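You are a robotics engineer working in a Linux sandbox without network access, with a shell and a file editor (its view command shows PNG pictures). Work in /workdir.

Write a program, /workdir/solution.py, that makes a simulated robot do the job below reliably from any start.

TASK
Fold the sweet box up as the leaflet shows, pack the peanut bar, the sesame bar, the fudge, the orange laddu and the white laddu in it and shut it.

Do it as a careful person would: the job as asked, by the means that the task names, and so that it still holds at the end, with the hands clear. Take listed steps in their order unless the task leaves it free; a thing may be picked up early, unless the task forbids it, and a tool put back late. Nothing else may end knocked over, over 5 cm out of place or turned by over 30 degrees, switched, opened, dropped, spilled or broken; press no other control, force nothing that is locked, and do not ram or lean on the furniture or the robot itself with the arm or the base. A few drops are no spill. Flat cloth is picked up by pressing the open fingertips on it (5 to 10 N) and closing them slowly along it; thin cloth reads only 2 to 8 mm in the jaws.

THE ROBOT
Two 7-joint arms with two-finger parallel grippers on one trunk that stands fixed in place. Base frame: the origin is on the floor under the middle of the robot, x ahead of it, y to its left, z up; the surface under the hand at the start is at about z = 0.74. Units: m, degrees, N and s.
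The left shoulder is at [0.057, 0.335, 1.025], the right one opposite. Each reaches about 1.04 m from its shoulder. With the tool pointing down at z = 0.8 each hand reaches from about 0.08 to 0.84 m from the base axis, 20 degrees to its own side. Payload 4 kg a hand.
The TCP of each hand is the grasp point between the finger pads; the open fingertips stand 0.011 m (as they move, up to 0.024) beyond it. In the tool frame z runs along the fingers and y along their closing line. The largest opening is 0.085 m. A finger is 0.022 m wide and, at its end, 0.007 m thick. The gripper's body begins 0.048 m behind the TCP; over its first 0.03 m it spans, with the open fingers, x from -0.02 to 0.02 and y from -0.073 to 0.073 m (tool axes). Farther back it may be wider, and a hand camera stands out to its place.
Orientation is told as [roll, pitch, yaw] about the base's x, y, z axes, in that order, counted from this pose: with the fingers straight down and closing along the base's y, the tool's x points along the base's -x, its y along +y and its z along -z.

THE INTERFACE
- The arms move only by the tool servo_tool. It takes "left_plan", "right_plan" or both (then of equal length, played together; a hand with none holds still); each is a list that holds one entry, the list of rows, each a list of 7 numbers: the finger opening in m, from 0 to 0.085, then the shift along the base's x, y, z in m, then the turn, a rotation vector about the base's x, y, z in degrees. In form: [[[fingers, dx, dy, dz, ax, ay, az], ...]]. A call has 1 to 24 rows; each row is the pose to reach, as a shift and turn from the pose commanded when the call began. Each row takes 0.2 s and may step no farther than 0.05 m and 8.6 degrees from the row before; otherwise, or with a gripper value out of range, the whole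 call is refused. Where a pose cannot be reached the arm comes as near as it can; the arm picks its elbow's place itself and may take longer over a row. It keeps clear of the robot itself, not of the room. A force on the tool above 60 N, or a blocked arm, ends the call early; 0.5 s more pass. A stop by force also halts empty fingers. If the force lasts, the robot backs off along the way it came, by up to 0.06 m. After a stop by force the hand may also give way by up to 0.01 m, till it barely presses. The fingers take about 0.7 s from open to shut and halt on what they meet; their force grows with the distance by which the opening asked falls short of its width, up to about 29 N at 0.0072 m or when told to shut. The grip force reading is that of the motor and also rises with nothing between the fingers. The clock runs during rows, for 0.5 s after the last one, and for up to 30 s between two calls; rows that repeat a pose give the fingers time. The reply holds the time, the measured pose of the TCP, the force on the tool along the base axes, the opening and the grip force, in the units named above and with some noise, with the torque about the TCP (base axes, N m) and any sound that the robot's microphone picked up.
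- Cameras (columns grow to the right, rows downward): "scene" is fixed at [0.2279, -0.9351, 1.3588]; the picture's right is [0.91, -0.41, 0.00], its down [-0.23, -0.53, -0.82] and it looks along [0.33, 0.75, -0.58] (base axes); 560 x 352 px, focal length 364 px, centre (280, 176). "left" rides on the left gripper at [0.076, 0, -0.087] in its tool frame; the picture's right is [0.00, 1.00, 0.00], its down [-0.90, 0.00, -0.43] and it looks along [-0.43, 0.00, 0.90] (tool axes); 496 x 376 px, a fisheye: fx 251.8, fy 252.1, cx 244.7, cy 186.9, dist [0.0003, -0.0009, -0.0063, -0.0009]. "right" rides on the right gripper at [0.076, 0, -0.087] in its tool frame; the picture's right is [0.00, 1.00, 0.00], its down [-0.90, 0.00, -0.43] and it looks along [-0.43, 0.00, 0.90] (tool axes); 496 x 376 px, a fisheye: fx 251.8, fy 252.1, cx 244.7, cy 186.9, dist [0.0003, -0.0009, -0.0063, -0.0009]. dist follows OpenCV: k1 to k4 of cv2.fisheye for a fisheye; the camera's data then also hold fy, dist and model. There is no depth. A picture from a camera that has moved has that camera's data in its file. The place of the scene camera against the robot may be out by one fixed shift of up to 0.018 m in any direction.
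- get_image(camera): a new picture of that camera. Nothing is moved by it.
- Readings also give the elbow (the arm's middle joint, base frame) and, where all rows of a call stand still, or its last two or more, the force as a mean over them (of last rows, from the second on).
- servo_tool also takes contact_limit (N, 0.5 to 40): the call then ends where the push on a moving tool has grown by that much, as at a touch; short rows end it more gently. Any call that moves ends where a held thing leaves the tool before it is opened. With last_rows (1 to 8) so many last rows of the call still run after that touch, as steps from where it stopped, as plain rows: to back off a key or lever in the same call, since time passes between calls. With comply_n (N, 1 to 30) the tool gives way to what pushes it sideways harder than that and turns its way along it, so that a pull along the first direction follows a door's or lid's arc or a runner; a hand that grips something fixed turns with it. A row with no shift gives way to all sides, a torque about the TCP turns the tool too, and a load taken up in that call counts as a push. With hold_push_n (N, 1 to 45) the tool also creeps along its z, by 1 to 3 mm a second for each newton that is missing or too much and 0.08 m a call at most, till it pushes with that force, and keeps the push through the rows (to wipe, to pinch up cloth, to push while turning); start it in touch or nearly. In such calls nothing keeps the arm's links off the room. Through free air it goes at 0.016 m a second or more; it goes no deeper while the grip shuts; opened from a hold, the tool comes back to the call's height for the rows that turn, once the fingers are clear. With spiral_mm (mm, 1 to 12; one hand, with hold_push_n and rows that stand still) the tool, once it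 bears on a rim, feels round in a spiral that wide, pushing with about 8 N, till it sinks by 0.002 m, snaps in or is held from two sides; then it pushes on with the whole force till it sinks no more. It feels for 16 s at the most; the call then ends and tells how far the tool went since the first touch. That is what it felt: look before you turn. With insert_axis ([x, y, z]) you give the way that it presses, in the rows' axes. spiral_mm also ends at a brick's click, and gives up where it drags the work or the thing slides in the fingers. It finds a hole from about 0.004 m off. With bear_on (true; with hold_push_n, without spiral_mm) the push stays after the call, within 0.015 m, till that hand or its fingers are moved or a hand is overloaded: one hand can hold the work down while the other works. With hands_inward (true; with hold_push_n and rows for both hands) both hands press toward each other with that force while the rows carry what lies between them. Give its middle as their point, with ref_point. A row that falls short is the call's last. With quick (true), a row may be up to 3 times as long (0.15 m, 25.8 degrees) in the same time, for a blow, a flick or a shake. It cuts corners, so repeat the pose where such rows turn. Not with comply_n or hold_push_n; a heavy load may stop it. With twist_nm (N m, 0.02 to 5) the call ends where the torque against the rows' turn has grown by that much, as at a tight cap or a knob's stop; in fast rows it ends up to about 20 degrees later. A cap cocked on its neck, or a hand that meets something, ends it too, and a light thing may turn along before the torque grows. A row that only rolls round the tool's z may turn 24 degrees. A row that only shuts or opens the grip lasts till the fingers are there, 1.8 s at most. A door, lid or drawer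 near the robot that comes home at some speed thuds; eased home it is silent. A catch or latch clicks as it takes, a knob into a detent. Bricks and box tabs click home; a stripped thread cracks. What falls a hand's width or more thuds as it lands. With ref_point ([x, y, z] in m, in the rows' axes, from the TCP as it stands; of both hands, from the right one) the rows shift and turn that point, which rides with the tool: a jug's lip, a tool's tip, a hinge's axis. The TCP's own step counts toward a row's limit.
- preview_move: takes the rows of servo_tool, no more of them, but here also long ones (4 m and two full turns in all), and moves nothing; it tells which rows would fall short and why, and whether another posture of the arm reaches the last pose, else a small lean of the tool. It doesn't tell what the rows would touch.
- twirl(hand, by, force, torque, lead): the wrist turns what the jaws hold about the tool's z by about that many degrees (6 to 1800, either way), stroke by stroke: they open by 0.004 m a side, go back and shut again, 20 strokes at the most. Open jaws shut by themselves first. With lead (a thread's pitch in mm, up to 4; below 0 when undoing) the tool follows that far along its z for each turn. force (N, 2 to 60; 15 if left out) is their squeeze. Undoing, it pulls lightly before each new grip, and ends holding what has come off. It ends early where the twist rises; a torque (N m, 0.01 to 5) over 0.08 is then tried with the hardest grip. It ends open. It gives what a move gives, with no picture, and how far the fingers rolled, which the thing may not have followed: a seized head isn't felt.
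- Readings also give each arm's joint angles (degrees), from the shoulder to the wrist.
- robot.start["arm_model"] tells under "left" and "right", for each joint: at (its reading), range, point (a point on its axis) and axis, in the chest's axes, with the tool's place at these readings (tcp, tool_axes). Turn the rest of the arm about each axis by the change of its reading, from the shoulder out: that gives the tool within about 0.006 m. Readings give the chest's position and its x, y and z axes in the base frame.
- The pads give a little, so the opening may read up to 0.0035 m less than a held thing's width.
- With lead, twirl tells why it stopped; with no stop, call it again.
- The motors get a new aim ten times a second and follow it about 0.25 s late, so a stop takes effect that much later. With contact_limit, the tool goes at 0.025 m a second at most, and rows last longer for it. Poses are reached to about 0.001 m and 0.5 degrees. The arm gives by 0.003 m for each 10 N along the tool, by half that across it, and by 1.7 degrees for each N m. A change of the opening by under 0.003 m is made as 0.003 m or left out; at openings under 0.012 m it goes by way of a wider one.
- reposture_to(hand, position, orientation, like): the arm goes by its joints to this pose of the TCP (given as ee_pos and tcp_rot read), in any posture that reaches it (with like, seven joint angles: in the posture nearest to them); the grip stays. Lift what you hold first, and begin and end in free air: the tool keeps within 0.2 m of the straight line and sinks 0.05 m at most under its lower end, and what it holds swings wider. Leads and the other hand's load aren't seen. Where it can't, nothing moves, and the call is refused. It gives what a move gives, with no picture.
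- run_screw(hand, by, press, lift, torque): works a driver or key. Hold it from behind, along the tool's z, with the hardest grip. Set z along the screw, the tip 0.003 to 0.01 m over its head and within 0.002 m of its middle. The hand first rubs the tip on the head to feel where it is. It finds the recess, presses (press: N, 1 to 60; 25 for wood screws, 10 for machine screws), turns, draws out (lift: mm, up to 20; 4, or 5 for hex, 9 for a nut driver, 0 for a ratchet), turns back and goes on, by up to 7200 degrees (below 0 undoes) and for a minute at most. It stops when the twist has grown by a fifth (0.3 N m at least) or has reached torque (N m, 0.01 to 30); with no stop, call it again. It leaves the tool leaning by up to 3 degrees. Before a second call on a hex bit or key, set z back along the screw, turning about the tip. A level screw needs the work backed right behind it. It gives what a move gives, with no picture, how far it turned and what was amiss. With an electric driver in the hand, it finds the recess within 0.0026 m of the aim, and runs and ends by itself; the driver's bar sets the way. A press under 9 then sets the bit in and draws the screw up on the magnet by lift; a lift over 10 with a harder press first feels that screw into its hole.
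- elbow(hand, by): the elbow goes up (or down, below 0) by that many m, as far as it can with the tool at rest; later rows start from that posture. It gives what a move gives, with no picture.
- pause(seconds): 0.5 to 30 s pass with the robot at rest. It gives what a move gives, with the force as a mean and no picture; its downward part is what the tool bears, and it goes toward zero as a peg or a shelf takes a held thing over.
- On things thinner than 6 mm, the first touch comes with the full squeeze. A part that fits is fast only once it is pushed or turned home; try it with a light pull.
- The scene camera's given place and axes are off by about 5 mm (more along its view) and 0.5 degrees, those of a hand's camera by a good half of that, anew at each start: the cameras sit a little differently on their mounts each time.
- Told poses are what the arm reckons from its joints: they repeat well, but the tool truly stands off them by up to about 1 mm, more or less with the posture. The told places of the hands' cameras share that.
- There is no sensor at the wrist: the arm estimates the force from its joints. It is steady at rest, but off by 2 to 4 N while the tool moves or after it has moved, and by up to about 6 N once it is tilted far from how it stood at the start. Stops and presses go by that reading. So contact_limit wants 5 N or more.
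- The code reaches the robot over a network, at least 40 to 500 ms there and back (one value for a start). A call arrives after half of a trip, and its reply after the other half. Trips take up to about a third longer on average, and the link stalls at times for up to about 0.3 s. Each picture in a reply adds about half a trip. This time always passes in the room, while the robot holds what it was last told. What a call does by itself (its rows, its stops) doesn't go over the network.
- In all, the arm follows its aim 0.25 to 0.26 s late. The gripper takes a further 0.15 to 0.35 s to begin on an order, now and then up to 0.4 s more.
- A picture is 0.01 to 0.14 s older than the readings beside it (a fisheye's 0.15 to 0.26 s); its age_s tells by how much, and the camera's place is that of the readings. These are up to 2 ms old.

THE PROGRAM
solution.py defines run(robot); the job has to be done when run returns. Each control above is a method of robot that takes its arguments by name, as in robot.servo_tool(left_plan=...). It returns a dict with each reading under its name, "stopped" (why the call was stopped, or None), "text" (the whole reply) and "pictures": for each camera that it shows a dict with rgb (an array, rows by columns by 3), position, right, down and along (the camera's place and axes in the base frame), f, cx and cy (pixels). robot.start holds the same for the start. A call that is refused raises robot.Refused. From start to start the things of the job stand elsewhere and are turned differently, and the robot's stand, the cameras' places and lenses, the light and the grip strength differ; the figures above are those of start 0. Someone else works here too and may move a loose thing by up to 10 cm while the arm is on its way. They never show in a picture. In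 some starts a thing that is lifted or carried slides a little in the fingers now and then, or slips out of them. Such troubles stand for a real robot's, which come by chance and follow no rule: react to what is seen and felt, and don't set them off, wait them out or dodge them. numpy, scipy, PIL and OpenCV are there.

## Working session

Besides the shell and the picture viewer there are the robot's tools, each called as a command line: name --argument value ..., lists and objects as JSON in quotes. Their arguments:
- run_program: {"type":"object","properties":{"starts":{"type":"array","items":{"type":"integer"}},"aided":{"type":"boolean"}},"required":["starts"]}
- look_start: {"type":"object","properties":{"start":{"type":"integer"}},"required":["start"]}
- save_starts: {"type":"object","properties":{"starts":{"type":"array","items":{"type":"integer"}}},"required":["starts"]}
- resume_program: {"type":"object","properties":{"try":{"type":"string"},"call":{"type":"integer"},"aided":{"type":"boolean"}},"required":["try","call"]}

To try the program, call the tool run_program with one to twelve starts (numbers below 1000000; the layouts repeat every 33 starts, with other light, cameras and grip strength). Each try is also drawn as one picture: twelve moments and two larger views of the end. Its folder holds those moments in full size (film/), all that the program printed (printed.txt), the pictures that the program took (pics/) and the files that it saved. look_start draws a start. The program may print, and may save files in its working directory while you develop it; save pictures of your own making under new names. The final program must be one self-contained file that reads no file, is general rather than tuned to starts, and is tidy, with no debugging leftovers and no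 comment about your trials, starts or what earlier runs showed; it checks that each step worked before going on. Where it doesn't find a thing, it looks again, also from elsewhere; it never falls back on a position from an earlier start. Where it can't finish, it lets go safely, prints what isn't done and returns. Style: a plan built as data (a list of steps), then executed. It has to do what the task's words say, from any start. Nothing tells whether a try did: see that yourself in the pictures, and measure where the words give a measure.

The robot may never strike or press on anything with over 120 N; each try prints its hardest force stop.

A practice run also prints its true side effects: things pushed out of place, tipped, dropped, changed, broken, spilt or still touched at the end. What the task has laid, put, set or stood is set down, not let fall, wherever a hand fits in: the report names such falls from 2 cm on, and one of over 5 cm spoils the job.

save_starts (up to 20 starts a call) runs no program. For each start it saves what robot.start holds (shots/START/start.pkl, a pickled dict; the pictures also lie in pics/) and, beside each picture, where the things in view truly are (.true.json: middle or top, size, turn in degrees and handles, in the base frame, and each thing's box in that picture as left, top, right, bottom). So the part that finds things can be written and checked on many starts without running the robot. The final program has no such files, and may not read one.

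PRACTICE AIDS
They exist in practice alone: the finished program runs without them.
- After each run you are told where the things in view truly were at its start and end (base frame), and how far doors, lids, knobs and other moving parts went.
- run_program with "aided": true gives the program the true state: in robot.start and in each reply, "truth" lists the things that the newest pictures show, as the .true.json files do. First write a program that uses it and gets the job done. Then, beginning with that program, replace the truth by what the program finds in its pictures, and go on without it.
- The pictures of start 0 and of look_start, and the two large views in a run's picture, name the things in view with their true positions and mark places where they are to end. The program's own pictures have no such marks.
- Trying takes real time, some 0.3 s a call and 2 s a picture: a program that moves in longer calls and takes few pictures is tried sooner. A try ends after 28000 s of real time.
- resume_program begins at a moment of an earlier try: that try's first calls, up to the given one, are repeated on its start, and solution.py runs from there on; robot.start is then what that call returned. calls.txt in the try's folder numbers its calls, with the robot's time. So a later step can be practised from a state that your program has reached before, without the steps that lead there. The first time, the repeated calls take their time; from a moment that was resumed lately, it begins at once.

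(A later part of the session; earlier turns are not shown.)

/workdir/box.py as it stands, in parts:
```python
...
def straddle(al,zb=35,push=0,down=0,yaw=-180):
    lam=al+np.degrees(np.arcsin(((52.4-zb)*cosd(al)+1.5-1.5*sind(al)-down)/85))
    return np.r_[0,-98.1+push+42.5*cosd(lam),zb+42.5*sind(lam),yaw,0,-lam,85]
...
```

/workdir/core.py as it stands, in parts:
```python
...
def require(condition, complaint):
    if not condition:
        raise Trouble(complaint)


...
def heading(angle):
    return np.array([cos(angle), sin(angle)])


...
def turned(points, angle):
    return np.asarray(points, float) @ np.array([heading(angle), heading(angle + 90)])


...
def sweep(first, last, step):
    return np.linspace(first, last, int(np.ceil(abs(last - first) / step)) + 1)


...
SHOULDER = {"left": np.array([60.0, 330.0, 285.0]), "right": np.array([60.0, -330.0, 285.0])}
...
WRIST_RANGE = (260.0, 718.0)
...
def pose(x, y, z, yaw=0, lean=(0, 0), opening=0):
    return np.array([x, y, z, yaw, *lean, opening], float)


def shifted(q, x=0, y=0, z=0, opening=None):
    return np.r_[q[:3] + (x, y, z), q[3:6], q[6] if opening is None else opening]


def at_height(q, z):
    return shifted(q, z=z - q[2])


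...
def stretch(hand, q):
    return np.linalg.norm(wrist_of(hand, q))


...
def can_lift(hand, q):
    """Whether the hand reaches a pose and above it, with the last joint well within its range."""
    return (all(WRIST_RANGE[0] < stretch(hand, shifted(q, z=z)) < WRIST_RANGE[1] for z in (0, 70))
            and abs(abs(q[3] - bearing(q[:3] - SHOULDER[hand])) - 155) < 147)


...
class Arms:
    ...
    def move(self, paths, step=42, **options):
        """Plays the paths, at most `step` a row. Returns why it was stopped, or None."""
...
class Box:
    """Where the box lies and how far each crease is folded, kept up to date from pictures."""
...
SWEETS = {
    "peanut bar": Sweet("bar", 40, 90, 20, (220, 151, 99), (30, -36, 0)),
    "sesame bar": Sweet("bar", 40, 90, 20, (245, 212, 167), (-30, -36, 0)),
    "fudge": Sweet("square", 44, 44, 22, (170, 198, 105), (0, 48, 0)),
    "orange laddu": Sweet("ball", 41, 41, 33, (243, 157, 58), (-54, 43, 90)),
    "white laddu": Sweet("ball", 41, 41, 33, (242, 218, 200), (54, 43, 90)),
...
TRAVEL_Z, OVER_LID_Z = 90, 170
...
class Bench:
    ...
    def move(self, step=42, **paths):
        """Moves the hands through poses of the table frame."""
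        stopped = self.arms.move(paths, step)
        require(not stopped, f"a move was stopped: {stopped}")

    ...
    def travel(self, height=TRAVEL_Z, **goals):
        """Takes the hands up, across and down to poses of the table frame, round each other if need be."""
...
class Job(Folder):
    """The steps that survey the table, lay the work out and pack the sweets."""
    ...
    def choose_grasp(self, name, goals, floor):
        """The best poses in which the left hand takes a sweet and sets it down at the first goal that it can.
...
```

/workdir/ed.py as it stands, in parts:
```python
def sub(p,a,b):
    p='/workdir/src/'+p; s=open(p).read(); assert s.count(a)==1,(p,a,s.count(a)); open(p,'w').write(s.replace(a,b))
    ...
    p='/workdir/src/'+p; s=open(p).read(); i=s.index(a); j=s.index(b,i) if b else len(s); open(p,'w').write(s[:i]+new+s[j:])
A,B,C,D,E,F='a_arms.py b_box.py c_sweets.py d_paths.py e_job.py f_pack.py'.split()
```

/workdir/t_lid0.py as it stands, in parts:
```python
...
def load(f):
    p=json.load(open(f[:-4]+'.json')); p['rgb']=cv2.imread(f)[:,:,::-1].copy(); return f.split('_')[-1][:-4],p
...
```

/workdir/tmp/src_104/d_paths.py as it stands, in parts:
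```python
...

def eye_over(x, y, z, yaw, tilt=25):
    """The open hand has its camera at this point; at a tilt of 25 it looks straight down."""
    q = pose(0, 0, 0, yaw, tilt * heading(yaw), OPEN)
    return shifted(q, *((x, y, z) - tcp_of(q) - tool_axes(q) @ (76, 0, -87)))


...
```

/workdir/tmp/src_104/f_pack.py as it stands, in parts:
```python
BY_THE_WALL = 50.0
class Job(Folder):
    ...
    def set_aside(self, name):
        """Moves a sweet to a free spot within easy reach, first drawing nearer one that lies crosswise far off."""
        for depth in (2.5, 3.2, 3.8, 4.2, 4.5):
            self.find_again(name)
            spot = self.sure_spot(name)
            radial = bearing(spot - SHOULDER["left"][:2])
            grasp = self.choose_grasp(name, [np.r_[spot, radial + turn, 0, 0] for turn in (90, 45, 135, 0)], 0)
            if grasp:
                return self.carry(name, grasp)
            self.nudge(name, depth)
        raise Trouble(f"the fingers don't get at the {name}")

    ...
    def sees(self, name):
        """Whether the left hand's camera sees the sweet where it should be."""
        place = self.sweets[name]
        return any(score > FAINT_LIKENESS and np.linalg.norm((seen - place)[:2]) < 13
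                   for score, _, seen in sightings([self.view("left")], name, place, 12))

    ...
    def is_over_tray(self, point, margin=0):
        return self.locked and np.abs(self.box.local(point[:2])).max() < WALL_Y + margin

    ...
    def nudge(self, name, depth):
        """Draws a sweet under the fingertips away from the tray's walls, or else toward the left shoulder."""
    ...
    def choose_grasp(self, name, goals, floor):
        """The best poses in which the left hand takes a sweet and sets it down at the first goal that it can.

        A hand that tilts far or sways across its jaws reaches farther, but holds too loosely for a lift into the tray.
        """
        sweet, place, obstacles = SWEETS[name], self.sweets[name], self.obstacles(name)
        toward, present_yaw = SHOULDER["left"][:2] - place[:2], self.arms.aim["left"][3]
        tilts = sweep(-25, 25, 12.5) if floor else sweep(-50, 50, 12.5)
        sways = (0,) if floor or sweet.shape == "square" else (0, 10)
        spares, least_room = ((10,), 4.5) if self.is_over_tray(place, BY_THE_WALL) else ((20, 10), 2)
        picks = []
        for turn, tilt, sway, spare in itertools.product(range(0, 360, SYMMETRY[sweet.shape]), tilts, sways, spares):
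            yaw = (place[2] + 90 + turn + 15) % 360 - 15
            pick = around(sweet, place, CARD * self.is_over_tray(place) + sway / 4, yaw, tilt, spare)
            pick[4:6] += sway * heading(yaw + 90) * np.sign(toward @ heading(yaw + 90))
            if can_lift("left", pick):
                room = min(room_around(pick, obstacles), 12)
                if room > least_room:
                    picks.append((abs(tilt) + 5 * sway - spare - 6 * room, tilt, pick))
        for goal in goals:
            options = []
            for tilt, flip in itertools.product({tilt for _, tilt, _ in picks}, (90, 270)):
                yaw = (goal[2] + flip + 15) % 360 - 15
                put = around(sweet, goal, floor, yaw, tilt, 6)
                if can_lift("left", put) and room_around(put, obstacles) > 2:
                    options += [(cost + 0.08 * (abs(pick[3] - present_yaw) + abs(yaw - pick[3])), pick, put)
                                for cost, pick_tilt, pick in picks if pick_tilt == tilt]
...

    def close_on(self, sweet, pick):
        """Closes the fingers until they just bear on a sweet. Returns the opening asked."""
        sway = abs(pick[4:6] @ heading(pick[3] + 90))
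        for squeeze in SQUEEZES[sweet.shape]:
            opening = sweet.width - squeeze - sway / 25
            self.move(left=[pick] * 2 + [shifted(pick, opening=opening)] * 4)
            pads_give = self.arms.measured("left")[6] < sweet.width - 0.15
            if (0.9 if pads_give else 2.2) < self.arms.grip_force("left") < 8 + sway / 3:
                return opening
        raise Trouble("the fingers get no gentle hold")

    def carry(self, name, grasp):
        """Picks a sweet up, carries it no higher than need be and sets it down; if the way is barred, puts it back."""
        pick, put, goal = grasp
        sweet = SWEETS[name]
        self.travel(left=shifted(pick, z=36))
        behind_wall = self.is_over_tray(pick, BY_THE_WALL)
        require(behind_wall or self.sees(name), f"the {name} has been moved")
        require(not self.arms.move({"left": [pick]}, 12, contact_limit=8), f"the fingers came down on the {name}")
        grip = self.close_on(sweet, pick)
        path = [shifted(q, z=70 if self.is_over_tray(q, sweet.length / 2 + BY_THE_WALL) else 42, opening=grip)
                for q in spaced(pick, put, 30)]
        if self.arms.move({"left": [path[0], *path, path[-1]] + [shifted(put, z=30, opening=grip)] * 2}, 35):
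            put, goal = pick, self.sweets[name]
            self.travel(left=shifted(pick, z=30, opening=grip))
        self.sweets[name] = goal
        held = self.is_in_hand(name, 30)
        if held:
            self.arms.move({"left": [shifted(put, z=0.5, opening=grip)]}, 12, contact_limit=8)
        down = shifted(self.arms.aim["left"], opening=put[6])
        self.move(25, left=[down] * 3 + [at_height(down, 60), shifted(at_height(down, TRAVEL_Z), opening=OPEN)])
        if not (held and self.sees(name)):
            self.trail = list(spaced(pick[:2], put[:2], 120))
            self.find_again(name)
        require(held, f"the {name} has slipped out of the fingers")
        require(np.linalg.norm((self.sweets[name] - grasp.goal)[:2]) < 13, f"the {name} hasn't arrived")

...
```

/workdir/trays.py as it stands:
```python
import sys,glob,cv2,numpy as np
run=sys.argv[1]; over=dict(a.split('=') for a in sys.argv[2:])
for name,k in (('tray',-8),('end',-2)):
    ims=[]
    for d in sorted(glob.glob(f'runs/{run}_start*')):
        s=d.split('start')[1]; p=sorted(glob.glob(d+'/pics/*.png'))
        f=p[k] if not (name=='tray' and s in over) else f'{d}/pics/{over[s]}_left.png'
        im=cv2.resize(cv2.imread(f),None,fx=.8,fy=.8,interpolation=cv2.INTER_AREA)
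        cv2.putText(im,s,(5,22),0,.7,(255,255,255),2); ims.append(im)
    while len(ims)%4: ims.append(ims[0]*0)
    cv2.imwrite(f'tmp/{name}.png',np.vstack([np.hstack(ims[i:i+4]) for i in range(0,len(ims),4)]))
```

```bash
cd /workdir && python3 - <<'E'
from ed import *
f='f_pack.py'
sub(f,'''        """Moves a sweet to a free spot within easy reach, first drawing nearer one that lies crosswise far off."""
        for depth in (2.5, 3.2, 3.8, 4.2, 4.5):''','''        """Moves a sweet to a free spot within easy reach, first drawing and turning one that lies crosswise far off."""
        for depth in (2.5, 3.2, 3.8, 4.2, 4.5, 4.5):''')
sub(f,'''            if grasp:
                return self.carry(name, grasp)
            self.nudge(name, depth)
''','''            if not grasp:
                self.nudge(name, depth)
            elif is_swayed(grasp.pick):
                self.swivel(name, grasp.pick)
            else:
                return self.carry(name, grasp)
''')
sub(f,'''        A hand that tilts far or sways across its jaws reaches farther, but holds too loosely for a lift into the tray.
''','''        A hand that tilts far reaches farther, but holds too loosely for a lift into the tray. One that sways across
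        its jaws can only turn a bar.
''')
sub(f,'''        sways = (0,) if floor or sweet.shape == "square" else (0, 10)
        spares, least_room = ((10,), 4.5) if self.is_over_tray(place, BY_THE_WALL) else ((20, 10), 2)
''','''        cramped = self.is_over_tray(place, BY_THE_WALL)
        sways = (0,) if floor or cramped or sweet.shape != "bar" else (0, 10)
        spares, least_room = ((10,), 4.5) if cramped else ((20, 10), 2)
''')
sub(f,"abs(tilt) + 5 * sway - spare","abs(tilt) + 15 * sway - spare")
sub(f,'''        sway = abs(pick[4:6] @ heading(pick[3] + 90))
''','')
sub(f,"sweet.width - squeeze - sway / 25","sweet.width - squeeze")
sub(f," < 8 + sway / 3:"," < 8:")
sub(f,'''        self.travel(left=shifted(pick, z=36))
        behind_wall = self.is_over_tray(pick, BY_THE_WALL)
        require(behind_wall or self.sees(name), f"the {name} has been moved")
        require(not self.arms.move({"left": [pick]}, 12, contact_limit=8), f"the fingers came down on the {name}")
        grip = self.close_on(sweet, pick)
''','''        self.straddle(name, pick)
        grip = self.close_on(sweet, pick)
''')
sub(f,'''    def close_on(self''','''    def straddle(self, name, pick):
        """Lowers the open fingers on both sides of a sweet, if it still lies there."""
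        self.travel(left=shifted(pick, z=36))
        behind_wall = self.is_over_tray(pick, BY_THE_WALL)
        require(behind_wall or self.sees(name), f"the {name} has been moved")
        require(not self.arms.move({"left": [pick]}, 12, contact_limit=8), f"the fingers came down on the {name}")

    def swivel(self, name, pick):
        """Turns a crosswise bar between the loose fingers, so that the hand can then tilt along it."""
        middle = self.sweets[name][:2]
        arcs = [[pose(*(middle + turned(pick[:2] - middle, turn)), pick[2], pick[3] + turn, turned(pick[4:6], turn),
                      SWEETS[name].width + 8) for turn in sweep(0, last, 10)] for last in (-50, 50)]
        arc = max(arcs, key=lambda arc: (can_lift("left", arc[-1]), arc[-1][4:6] @ (SHOULDER["left"][:2] - middle)))
        opened = shifted(arc[-1], opening=pick[6])
        self.straddle(name, pick)
        self.move(20, left=[arc[0]] * 2 + arc + [opened] * 3 + [at_height(opened, TRAVEL_Z)])

    def close_on(self''')
sub('d_paths.py','''def eye_over(''','''def is_swayed(q):
    """Whether the hand leans across its jaws."""
    return abs(q[4:6] @ heading(q[3] + 90)) > 1


def eye_over(''')
E
grep -n "^def can_lift" -A 8 src/*.py; grep -n "^def sweep" -A 4 src/*.py;  grep -n "def in_reach\|def is_in_reach\|def first_in_reach" -A 8 src/*.py | cut -c1-170; grep -l "ask38.3\|nudge" runs/0[6-9]*/log.txt | sed 's/.*start//; s/.log.txt//' | awk '{print $1%33}' | sort -n | uniq -c | tr -s ' \n' ' '; ./mk.py res=105_start159:22 stop=23
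```

```text
src/a_arms.py:153:def can_lift(hand, q):
src/a_arms.py-154-    """Whether the hand reaches a pose and above it, with the last joint well within its range."""
src/a_arms.py-155-    return (all(WRIST_RANGE[0] < stretch(hand, shifted(q, z=z)) < WRIST_RANGE[1] for z in (0, 70))
src/a_arms.py-156-            and abs(abs(q[3] - bearing(q[:3] - SHOULDER[hand])) - 155) < 147)
src/a_arms.py-157-
src/a_arms.py-158-
src/a_arms.py-159-def hand_balls(q):
src/a_arms.py-160-    """Balls that cover the fingers, the camera and the wrist: their centres and radii."""
src/a_arms.py-161-    half = q[6] / 2
src/a_arms.py:58:def sweep(first, last, step):
src/a_arms.py-59-    return np.linspace(first, last, int(np.ceil(abs(last - first) / step)) + 1)
src/a_arms.py-60-
src/a_arms.py-61-
src/a_arms.py-62-def spaced(first, last, step):
src/a_arms.py:143:def first_in_reach(hand, poses):
src/a_arms.py-144-    """The first of the poses that the hand reaches with ease, or else the last."""
src/a_arms.py-145-    return next((q for q in poses if stretch(hand, q) < WRIST_RANGE[1] - 10), poses[-1])
src/a_arms.py-146-
src/a_arms.py-147-
src/a_arms.py-148-def at_arms_length(x, distance):
src/a_arms.py-149-    """The y at which a point at this x lies so far to the right of the left shoulder."""
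src/a_arms.py-150-    return SHOULDER["left"][1] - np.sqrt(distance ** 2 - (x - SHOULDER["left"][0]) ** 2)
src/a_arms.py-151-
 1 1 2 6 2 12 2 19 1 20 3 25 3 27 4 28 1 29 resume 105_start159 call 294
```

```bash
cd /workdir && cat > t_sw.py <<'E'
import pickle,types,collections,numpy as np
from core import *
S=pickle.loads(pickle.load(open('runs/105_start159/states.pkl','rb'))[22])
j=Job.__new__(Job); j.box=Box(S.pop('place'),S.pop('angle')); j.arms=types.SimpleNamespace(aim=S.pop('aim')); j.__dict__.update(S)
n='sesame bar'; j.sweets={n:j.sweets[n]}; j.straddle=lambda *a:None; P={}
j.move=lambda s,left:P.update(p=left)
C=collections.Counter(); worst=0
for b in (-25,-5):
  for r in range(730,830,12):
    for off in range(-30,31,5):
        xy=SHOULDER['left'][:2]+r*heading(b); j.sweets[n]=np.r_[xy,b+off,0,0]; seq=''
        for k in range(4):
            g=j.choose_grasp(n,[np.r_[700,200,-12+t,0,0] for t in (90,45,135,0)],0)
            if not g: seq+='N'; break
            if not is_swayed(g.pick): seq+='C%d'%np.hypot(*g.pick[4:6]).round(); break
            j.swivel(n,g.pick); seq+='S'; p=P['p']; j.sweets[n][2]+=np.sign(p[-1][3]-p[0][3])*35
            worst=max(worst,max(stretch('left',q) for q in p)-WRIST_RANGE[1])
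        C[seq]+=1
print(C,worst,WRIST_RANGE)
E
python3 t_sw.py
```

```text
Counter({'SC25': 86, 'N': 64, 'C25': 32, 'C38': 16, 'SC12': 11, 'SC38': 8, 'C50': 8, 'C12': 7, 'SC13': 1, 'C13': 1}) 12.10653450214204 (260.0, 718.0)
```

resume_program --try "105_start159" --call 294 --aided true

```text
start 159: the program ran to its end; ended at 551 s after 62 calls; force stops 0; side effects: none; picture: runs/106_start159/film.png
truly, at the start (base frame, m): sweet box middle [0.573, -0.265, 0.741], turned 179.0 degrees; peanut bar middle [0.648, 0.063, 0.75], turned 45.0 degrees; sweet box inside top [0.573, -0.267, 0.743], turned 179.0 degrees; sesame bar middle [0.775, -0.005, 0.75], turned 148.0 degrees; fudge middle [0.547, 0.063, 0.751], turned 117.0 degrees; orange laddu middle [0.558, 0.239, 0.756], turned 4.0 degrees; white laddu middle [0.826, 0.159, 0.756], turned -86.0 degrees; sweet box right side middle [0.455, -0.263, 0.741], turned to 0.0 degrees (shut 90.0, open 0.0); sweet box right front ear middle [0.458, -0.14, 0.741], turned to -0.0 degrees (shut 90.0, open 0.0); sweet box front wall middle [0.575, -0.143, 0.741], turned to -0.0 degrees (shut 90.0, open 0.0); sweet box right back ear middle [0.453, -0.385, 0.741], turned to 0.0 degrees (shut 90.0, open 0.0); sweet box wall top middle [0.576, -0.114, 0.741], turned to -0.0 degrees (shut 90.0, open 0.0); sweet box back wall middle [0.57, -0.388, 0.741], turned to -0.0 degrees (shut 90.0, open 0.0); sweet box inner wall middle [0.576, -0.086, 0.741], turned to 0.0 degrees (shut 90.0, open 0.0); sweet box left side middle [0.69, -0.268, 0.741], turned to 0.0 degrees (shut 90.0, open 0.0); sweet box left front ear middle [0.692, -0.145, 0.741], turned to -0.0 degrees (shut 90.0, open 0.0)
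truly, at the end (base frame, m): sweet box middle [0.518, -0.155, 0.741], turned 180.0 degrees; peanut bar middle [0.549, -0.193, 0.753], turned 0.0 degrees; sweet box inside top [0.518, -0.157, 0.743], turned 180.0 degrees; sesame bar middle [0.488, -0.192, 0.753], turned 180.0 degrees; fudge middle [0.547, 0.063, 0.751], turned 117.0 degrees; orange laddu middle [0.558, 0.239, 0.756], turned 4.0 degrees; sweet box right back ear middle [0.455, -0.249, 0.767], turned to 88.8 degrees (shut 90.0, open 0.0); sweet box right side middle [0.427, -0.155, 0.767], turned to 89.3 degrees (shut 90.0, open 0.0); sweet box lid flap middle [0.517, -0.464, 0.873], turned to 44.1 degrees (shut 90.0, open 0.0); sweet box back wall middle [0.518, -0.275, 0.754], turned to 27.9 degrees (shut 90.0, open 0.0); sweet box left back ear middle [0.581, -0.249, 0.767], turned to 88.5 degrees (shut 90.0, open 0.0); sweet box wall top middle [0.519, -0.062, 0.793], turned to 89.9 degrees (shut 90.0, open 0.0); sweet box left side middle [0.61, -0.156, 0.767], turned to 89.3 degrees (shut 90.0, open 0.0); sweet box inner wall middle [0.519, -0.066, 0.767], turned to 89.3 degrees (shut 90.0, open 0.0); sweet box right front ear middle [0.456, -0.062, 0.767], turned to 89.6 degrees (shut 90.0, open 0.0); sweet box front wall middle [0.519, -0.058, 0.767], turned to 89.4 degrees (shut 90.0, open 0.0)
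truly, parts that move: sweet box right side turns from 90 (shut) to 0 (open) degrees: 0 at the start, 0 to 161.6 on the way, 89.3 at the end; sweet box right front ear turns from 90 (shut) to 0 (open) degrees: -0 at the start, -78.9 to 132.3 on the way, 89.6 at the end; sweet box front wall turns from 90 (shut) to 0 (open) degrees: -0 at the start, -0 to 91.9 on the way, 89.4 at the end; sweet box right back ear turns from 90 (shut) to 0 (open) degrees: 0 at the start, -78.9 to 172 on the way, 88.8 at the end; sweet box wall top turns from 90 (shut) to 0 (open) degrees: -0 at the start, -0 to 92.6 on the way, 89.9 at the end; sweet box back wall turns from 90 (shut) to 0 (open) degrees: -0 at the start, -1.3 to 27.9 on the way, 27.9 at the end; sweet box inner wall turns from 90 (shut) to 0 (open) degrees: 0 at the start, 0 to 120.9 on the way, 89.3 at the end; sweet box left side turns from 90 (shut) to 0 (open) degrees: 0 at the start, 0 to 161 on the way, 89.3 at the end
```

```bash
cd /workdir && cp tmp/solution_104.py solution.py; cat > swlog.py <<'E'
import sys,glob,pickle,re
for d in sorted(glob.glob(f'/workdir/runs/{sys.argv[1]}_*')):
    print('####',d[-8:]); P=pickle.load(open(d+'/out.pkl','rb'))['pics']; J={l.split()[0]:l for l in open(d+'/joints.txt')}; name=''
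    for l in open(d+'/log.txt'):
        if l.startswith('=='): name=' '.join(l.split()[4:6])
        if re.search(r'swivel|nudge:24|XX|!!.*reach|!J|DONE',l) or (len(sys.argv)>2 and re.search('close_on|carry:8',l)):
            o=l.rstrip()[:80]; n=l.split()[0]
            if n in J:
                o+=' '+J[n].split('] [')[1].split(']')[0]
                if 'close_on' not in l and 'carry' not in l:
                  for p in ([p for p in P if p['n']<int(n)][-1:]+[p for p in P if p['n']>int(n)][:1]):
                    o+=''.join(f" <{t['centre'][0]*1000:.0f},{t['centre'][1]*1000:.0f},{t['yaw']:.0f}>" for t in p['truth'] or [] if t['name']==name)
            print(o)
E
python3 swlog.py 106 v
```

```text
#### start159
  306 nudge:24 t457 L125,186,62 645, 29, 62, 155, -18, 8 <775,-5,148> <736,12,148>
  317 swivel:8 t478 L217,170,88 737, 13, 88, 288, -10, -3 <736,12,148> <735,14,-178>
  325 close_on:4 t495 L216,167,9 w41.7 g0 736, 10, 9, 94, -2, 25
  326 close_on:4 t496 L216,167,11 w38.4 g0 R-0,-277,230 w45.2 g0 736, 10, 11, 94, -2, 25
  327 close_on:4 t498 L216,167,11 w38.4 g0 735, 10, 11, 94, -1, 25
  328 close_on:4 t499 L215,167,10 w38.4 g0 735, 10, 10, 94, -1, 25
  329 close_on:4 t501 L216,167,11 w38.4 g0 735, 10, 11, 94, -2, 25
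  330 close_on:4 t503 L215,167,11 w38.4 g0 735, 10, 11, 94, -2, 25
  331 close_on:4 t505 L216,167,11 w37.6 g0 736, 10, 11, 94, -2, 25
  332 close_on:4 t506 L215,167,11 w37.6 g0 735, 11, 11, 94, -2, 25
  333 close_on:4 t508 L216,167,11 w37.6 g1 736, 10, 11, 94, -2, 25
  334 close_on:4 t510 L215,167,11 w37.2 g2 735, 10, 11, 94, -2, 25
  335 carry:8 t515 L202,289,41 w37.2 g2 ask36.5 722, 133, 41, 164, -24, 7
  345 close_on:4 t530 L199,291,6 w38.8 g0 719, 134, 6, 164, 0, 0
  346 close_on:4 t532 L199,291,7 w39.3 g0 719, 134, 7, 164, 0, 0
  347 close_on:4 t534 L199,290,6 w38.4 g0 719, 134, 6, 164, 0, 0
  348 close_on:4 t536 L198,291,6 w38.4 g0 719, 134, 6, 164, 0, 0
  349 close_on:4 t538 L198,291,6 w38.1 g0 719, 134, 6, 164, 0, 0
  350 close_on:4 t539 L198,291,6 w38.4 g0 719, 134, 6, 164, 0, 0
  351 close_on:4 t541 L198,291,6 w37.2 g1 719, 134, 6, 164, 0, 0
  352 carry:8 t546 L-30,-36,39 w37.2 g0 ask37.3 *fbe88 489, -192, 39, 90, 0, 0
```

```bash
cd /workdir && cmp solution.py tmp/solution_104.py && echo same && wc -l solution.py src/*.py && python3 trays.py 104; diff -r src tmp/src_104
```

```text
same
  1901 solution.py
   265 src/a_arms.py
   359 src/b_box.py
   214 src/c_sweets.py
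   186 src/d_paths.py
   117 src/dev.py
   389 src/e_job.py
   511 src/f_pack.py
  3942 total
diff -r src/d_paths.py tmp/src_104/d_paths.py
153,157d152
< def is_swayed(q):
<     """Whether the hand leans across its jaws."""
<     return abs(q[4:6] @ heading(q[3] + 90)) > 1
< 
< 
diff -r src/f_pack.py tmp/src_104/f_pack.py
130,131c130,131
<         """Moves a sweet to a free spot within easy reach, first drawing and turning one that lies crosswise far off."""
<         for depth in (2.5, 3.2, 3.8, 4.2, 4.5, 4.5):
---
>         """Moves a sweet to a free spot within easy reach, first drawing nearer one that lies crosswise far off."""
>         for depth in (2.5, 3.2, 3.8, 4.2, 4.5):
136,140c136
<             if not grasp:
<                 self.nudge(name, depth)
<             elif is_swayed(grasp.pick):
<                 self.swivel(name, grasp.pick)
<             else:
---
>             if grasp:
141a138
>             self.nudge(name, depth)
315,316c312
<         A hand that tilts far reaches farther, but holds too loosely for a lift into the tray. One that sways across
<         its jaws can only turn a bar.
---
>         A hand that tilts far or sways across its jaws reaches farther, but holds too loosely for a lift into the tray.
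321,323c317,318
<         cramped = self.is_over_tray(place, BY_THE_WALL)
<         sways = (0,) if floor or cramped or sweet.shape != "bar" else (0, 10)
<         spares, least_room = ((10,), 4.5) if cramped else ((20, 10), 2)
---
>         sways = (0,) if floor or sweet.shape == "square" else (0, 10)
>         spares, least_room = ((10,), 4.5) if self.is_over_tray(place, BY_THE_WALL) else ((20, 10), 2)
332c327
<                     picks.append((abs(tilt) + 15 * sway - spare - 6 * room, tilt, pick))
---
>                     picks.append((abs(tilt) + 5 * sway - spare - 6 * room, tilt, pick))
345,361d339
<     def straddle(self, name, pick):
<         """Lowers the open fingers on both sides of a sweet, if it still lies there."""
<         self.travel(left=shifted(pick, z=36))
<         behind_wall = self.is_over_tray(pick, BY_THE_WALL)
<         require(behind_wall or self.sees(name), f"the {name} has been moved")
<         require(not self.arms.move({"left": [pick]}, 12, contact_limit=8), f"the fingers came down on the {name}")
< 
<     def swivel(self, name, pick):
<         """Turns a crosswise bar between the loose fingers, so that the hand can then tilt along it."""
<         middle = self.sweets[name][:2]
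<         arcs = [[pose(*(middle + turned(pick[:2] - middle, turn)), pick[2], pick[3] + turn, turned(pick[4:6], turn),
<                       SWEETS[name].width + 8) for turn in sweep(0, last, 10)] for last in (-50, 50)]
<         arc = max(arcs, key=lambda arc: (can_lift("left", arc[-1]), arc[-1][4:6] @ (SHOULDER["left"][:2] - middle)))
<         opened = shifted(arc[-1], opening=pick[6])
<         self.straddle(name, pick)
<         self.move(20, left=[arc[0]] * 2 + arc + [opened] * 3 + [at_height(opened, TRAVEL_Z)])
< 
363a342
>         sway = abs(pick[4:6] @ heading(pick[3] + 90))
365c344
<             opening = sweet.width - squeeze
---
>             opening = sweet.width - squeeze - sway / 25
368c347
<             if (0.9 if pads_give else 2.2) < self.arms.grip_force("left") < 8:
---
>             if (0.9 if pads_give else 2.2) < self.arms.grip_force("left") < 8 + sway / 3:
376c355,358
<         self.straddle(name, pick)
---
>         self.travel(left=shifted(pick, z=36))
>         behind_wall = self.is_over_tray(pick, BY_THE_WALL)
>         require(behind_wall or self.sees(name), f"the {name} has been moved")
>         require(not self.arms.move({"left": [pick]}, 12, contact_limit=8), f"the fingers came down on the {name}")
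```

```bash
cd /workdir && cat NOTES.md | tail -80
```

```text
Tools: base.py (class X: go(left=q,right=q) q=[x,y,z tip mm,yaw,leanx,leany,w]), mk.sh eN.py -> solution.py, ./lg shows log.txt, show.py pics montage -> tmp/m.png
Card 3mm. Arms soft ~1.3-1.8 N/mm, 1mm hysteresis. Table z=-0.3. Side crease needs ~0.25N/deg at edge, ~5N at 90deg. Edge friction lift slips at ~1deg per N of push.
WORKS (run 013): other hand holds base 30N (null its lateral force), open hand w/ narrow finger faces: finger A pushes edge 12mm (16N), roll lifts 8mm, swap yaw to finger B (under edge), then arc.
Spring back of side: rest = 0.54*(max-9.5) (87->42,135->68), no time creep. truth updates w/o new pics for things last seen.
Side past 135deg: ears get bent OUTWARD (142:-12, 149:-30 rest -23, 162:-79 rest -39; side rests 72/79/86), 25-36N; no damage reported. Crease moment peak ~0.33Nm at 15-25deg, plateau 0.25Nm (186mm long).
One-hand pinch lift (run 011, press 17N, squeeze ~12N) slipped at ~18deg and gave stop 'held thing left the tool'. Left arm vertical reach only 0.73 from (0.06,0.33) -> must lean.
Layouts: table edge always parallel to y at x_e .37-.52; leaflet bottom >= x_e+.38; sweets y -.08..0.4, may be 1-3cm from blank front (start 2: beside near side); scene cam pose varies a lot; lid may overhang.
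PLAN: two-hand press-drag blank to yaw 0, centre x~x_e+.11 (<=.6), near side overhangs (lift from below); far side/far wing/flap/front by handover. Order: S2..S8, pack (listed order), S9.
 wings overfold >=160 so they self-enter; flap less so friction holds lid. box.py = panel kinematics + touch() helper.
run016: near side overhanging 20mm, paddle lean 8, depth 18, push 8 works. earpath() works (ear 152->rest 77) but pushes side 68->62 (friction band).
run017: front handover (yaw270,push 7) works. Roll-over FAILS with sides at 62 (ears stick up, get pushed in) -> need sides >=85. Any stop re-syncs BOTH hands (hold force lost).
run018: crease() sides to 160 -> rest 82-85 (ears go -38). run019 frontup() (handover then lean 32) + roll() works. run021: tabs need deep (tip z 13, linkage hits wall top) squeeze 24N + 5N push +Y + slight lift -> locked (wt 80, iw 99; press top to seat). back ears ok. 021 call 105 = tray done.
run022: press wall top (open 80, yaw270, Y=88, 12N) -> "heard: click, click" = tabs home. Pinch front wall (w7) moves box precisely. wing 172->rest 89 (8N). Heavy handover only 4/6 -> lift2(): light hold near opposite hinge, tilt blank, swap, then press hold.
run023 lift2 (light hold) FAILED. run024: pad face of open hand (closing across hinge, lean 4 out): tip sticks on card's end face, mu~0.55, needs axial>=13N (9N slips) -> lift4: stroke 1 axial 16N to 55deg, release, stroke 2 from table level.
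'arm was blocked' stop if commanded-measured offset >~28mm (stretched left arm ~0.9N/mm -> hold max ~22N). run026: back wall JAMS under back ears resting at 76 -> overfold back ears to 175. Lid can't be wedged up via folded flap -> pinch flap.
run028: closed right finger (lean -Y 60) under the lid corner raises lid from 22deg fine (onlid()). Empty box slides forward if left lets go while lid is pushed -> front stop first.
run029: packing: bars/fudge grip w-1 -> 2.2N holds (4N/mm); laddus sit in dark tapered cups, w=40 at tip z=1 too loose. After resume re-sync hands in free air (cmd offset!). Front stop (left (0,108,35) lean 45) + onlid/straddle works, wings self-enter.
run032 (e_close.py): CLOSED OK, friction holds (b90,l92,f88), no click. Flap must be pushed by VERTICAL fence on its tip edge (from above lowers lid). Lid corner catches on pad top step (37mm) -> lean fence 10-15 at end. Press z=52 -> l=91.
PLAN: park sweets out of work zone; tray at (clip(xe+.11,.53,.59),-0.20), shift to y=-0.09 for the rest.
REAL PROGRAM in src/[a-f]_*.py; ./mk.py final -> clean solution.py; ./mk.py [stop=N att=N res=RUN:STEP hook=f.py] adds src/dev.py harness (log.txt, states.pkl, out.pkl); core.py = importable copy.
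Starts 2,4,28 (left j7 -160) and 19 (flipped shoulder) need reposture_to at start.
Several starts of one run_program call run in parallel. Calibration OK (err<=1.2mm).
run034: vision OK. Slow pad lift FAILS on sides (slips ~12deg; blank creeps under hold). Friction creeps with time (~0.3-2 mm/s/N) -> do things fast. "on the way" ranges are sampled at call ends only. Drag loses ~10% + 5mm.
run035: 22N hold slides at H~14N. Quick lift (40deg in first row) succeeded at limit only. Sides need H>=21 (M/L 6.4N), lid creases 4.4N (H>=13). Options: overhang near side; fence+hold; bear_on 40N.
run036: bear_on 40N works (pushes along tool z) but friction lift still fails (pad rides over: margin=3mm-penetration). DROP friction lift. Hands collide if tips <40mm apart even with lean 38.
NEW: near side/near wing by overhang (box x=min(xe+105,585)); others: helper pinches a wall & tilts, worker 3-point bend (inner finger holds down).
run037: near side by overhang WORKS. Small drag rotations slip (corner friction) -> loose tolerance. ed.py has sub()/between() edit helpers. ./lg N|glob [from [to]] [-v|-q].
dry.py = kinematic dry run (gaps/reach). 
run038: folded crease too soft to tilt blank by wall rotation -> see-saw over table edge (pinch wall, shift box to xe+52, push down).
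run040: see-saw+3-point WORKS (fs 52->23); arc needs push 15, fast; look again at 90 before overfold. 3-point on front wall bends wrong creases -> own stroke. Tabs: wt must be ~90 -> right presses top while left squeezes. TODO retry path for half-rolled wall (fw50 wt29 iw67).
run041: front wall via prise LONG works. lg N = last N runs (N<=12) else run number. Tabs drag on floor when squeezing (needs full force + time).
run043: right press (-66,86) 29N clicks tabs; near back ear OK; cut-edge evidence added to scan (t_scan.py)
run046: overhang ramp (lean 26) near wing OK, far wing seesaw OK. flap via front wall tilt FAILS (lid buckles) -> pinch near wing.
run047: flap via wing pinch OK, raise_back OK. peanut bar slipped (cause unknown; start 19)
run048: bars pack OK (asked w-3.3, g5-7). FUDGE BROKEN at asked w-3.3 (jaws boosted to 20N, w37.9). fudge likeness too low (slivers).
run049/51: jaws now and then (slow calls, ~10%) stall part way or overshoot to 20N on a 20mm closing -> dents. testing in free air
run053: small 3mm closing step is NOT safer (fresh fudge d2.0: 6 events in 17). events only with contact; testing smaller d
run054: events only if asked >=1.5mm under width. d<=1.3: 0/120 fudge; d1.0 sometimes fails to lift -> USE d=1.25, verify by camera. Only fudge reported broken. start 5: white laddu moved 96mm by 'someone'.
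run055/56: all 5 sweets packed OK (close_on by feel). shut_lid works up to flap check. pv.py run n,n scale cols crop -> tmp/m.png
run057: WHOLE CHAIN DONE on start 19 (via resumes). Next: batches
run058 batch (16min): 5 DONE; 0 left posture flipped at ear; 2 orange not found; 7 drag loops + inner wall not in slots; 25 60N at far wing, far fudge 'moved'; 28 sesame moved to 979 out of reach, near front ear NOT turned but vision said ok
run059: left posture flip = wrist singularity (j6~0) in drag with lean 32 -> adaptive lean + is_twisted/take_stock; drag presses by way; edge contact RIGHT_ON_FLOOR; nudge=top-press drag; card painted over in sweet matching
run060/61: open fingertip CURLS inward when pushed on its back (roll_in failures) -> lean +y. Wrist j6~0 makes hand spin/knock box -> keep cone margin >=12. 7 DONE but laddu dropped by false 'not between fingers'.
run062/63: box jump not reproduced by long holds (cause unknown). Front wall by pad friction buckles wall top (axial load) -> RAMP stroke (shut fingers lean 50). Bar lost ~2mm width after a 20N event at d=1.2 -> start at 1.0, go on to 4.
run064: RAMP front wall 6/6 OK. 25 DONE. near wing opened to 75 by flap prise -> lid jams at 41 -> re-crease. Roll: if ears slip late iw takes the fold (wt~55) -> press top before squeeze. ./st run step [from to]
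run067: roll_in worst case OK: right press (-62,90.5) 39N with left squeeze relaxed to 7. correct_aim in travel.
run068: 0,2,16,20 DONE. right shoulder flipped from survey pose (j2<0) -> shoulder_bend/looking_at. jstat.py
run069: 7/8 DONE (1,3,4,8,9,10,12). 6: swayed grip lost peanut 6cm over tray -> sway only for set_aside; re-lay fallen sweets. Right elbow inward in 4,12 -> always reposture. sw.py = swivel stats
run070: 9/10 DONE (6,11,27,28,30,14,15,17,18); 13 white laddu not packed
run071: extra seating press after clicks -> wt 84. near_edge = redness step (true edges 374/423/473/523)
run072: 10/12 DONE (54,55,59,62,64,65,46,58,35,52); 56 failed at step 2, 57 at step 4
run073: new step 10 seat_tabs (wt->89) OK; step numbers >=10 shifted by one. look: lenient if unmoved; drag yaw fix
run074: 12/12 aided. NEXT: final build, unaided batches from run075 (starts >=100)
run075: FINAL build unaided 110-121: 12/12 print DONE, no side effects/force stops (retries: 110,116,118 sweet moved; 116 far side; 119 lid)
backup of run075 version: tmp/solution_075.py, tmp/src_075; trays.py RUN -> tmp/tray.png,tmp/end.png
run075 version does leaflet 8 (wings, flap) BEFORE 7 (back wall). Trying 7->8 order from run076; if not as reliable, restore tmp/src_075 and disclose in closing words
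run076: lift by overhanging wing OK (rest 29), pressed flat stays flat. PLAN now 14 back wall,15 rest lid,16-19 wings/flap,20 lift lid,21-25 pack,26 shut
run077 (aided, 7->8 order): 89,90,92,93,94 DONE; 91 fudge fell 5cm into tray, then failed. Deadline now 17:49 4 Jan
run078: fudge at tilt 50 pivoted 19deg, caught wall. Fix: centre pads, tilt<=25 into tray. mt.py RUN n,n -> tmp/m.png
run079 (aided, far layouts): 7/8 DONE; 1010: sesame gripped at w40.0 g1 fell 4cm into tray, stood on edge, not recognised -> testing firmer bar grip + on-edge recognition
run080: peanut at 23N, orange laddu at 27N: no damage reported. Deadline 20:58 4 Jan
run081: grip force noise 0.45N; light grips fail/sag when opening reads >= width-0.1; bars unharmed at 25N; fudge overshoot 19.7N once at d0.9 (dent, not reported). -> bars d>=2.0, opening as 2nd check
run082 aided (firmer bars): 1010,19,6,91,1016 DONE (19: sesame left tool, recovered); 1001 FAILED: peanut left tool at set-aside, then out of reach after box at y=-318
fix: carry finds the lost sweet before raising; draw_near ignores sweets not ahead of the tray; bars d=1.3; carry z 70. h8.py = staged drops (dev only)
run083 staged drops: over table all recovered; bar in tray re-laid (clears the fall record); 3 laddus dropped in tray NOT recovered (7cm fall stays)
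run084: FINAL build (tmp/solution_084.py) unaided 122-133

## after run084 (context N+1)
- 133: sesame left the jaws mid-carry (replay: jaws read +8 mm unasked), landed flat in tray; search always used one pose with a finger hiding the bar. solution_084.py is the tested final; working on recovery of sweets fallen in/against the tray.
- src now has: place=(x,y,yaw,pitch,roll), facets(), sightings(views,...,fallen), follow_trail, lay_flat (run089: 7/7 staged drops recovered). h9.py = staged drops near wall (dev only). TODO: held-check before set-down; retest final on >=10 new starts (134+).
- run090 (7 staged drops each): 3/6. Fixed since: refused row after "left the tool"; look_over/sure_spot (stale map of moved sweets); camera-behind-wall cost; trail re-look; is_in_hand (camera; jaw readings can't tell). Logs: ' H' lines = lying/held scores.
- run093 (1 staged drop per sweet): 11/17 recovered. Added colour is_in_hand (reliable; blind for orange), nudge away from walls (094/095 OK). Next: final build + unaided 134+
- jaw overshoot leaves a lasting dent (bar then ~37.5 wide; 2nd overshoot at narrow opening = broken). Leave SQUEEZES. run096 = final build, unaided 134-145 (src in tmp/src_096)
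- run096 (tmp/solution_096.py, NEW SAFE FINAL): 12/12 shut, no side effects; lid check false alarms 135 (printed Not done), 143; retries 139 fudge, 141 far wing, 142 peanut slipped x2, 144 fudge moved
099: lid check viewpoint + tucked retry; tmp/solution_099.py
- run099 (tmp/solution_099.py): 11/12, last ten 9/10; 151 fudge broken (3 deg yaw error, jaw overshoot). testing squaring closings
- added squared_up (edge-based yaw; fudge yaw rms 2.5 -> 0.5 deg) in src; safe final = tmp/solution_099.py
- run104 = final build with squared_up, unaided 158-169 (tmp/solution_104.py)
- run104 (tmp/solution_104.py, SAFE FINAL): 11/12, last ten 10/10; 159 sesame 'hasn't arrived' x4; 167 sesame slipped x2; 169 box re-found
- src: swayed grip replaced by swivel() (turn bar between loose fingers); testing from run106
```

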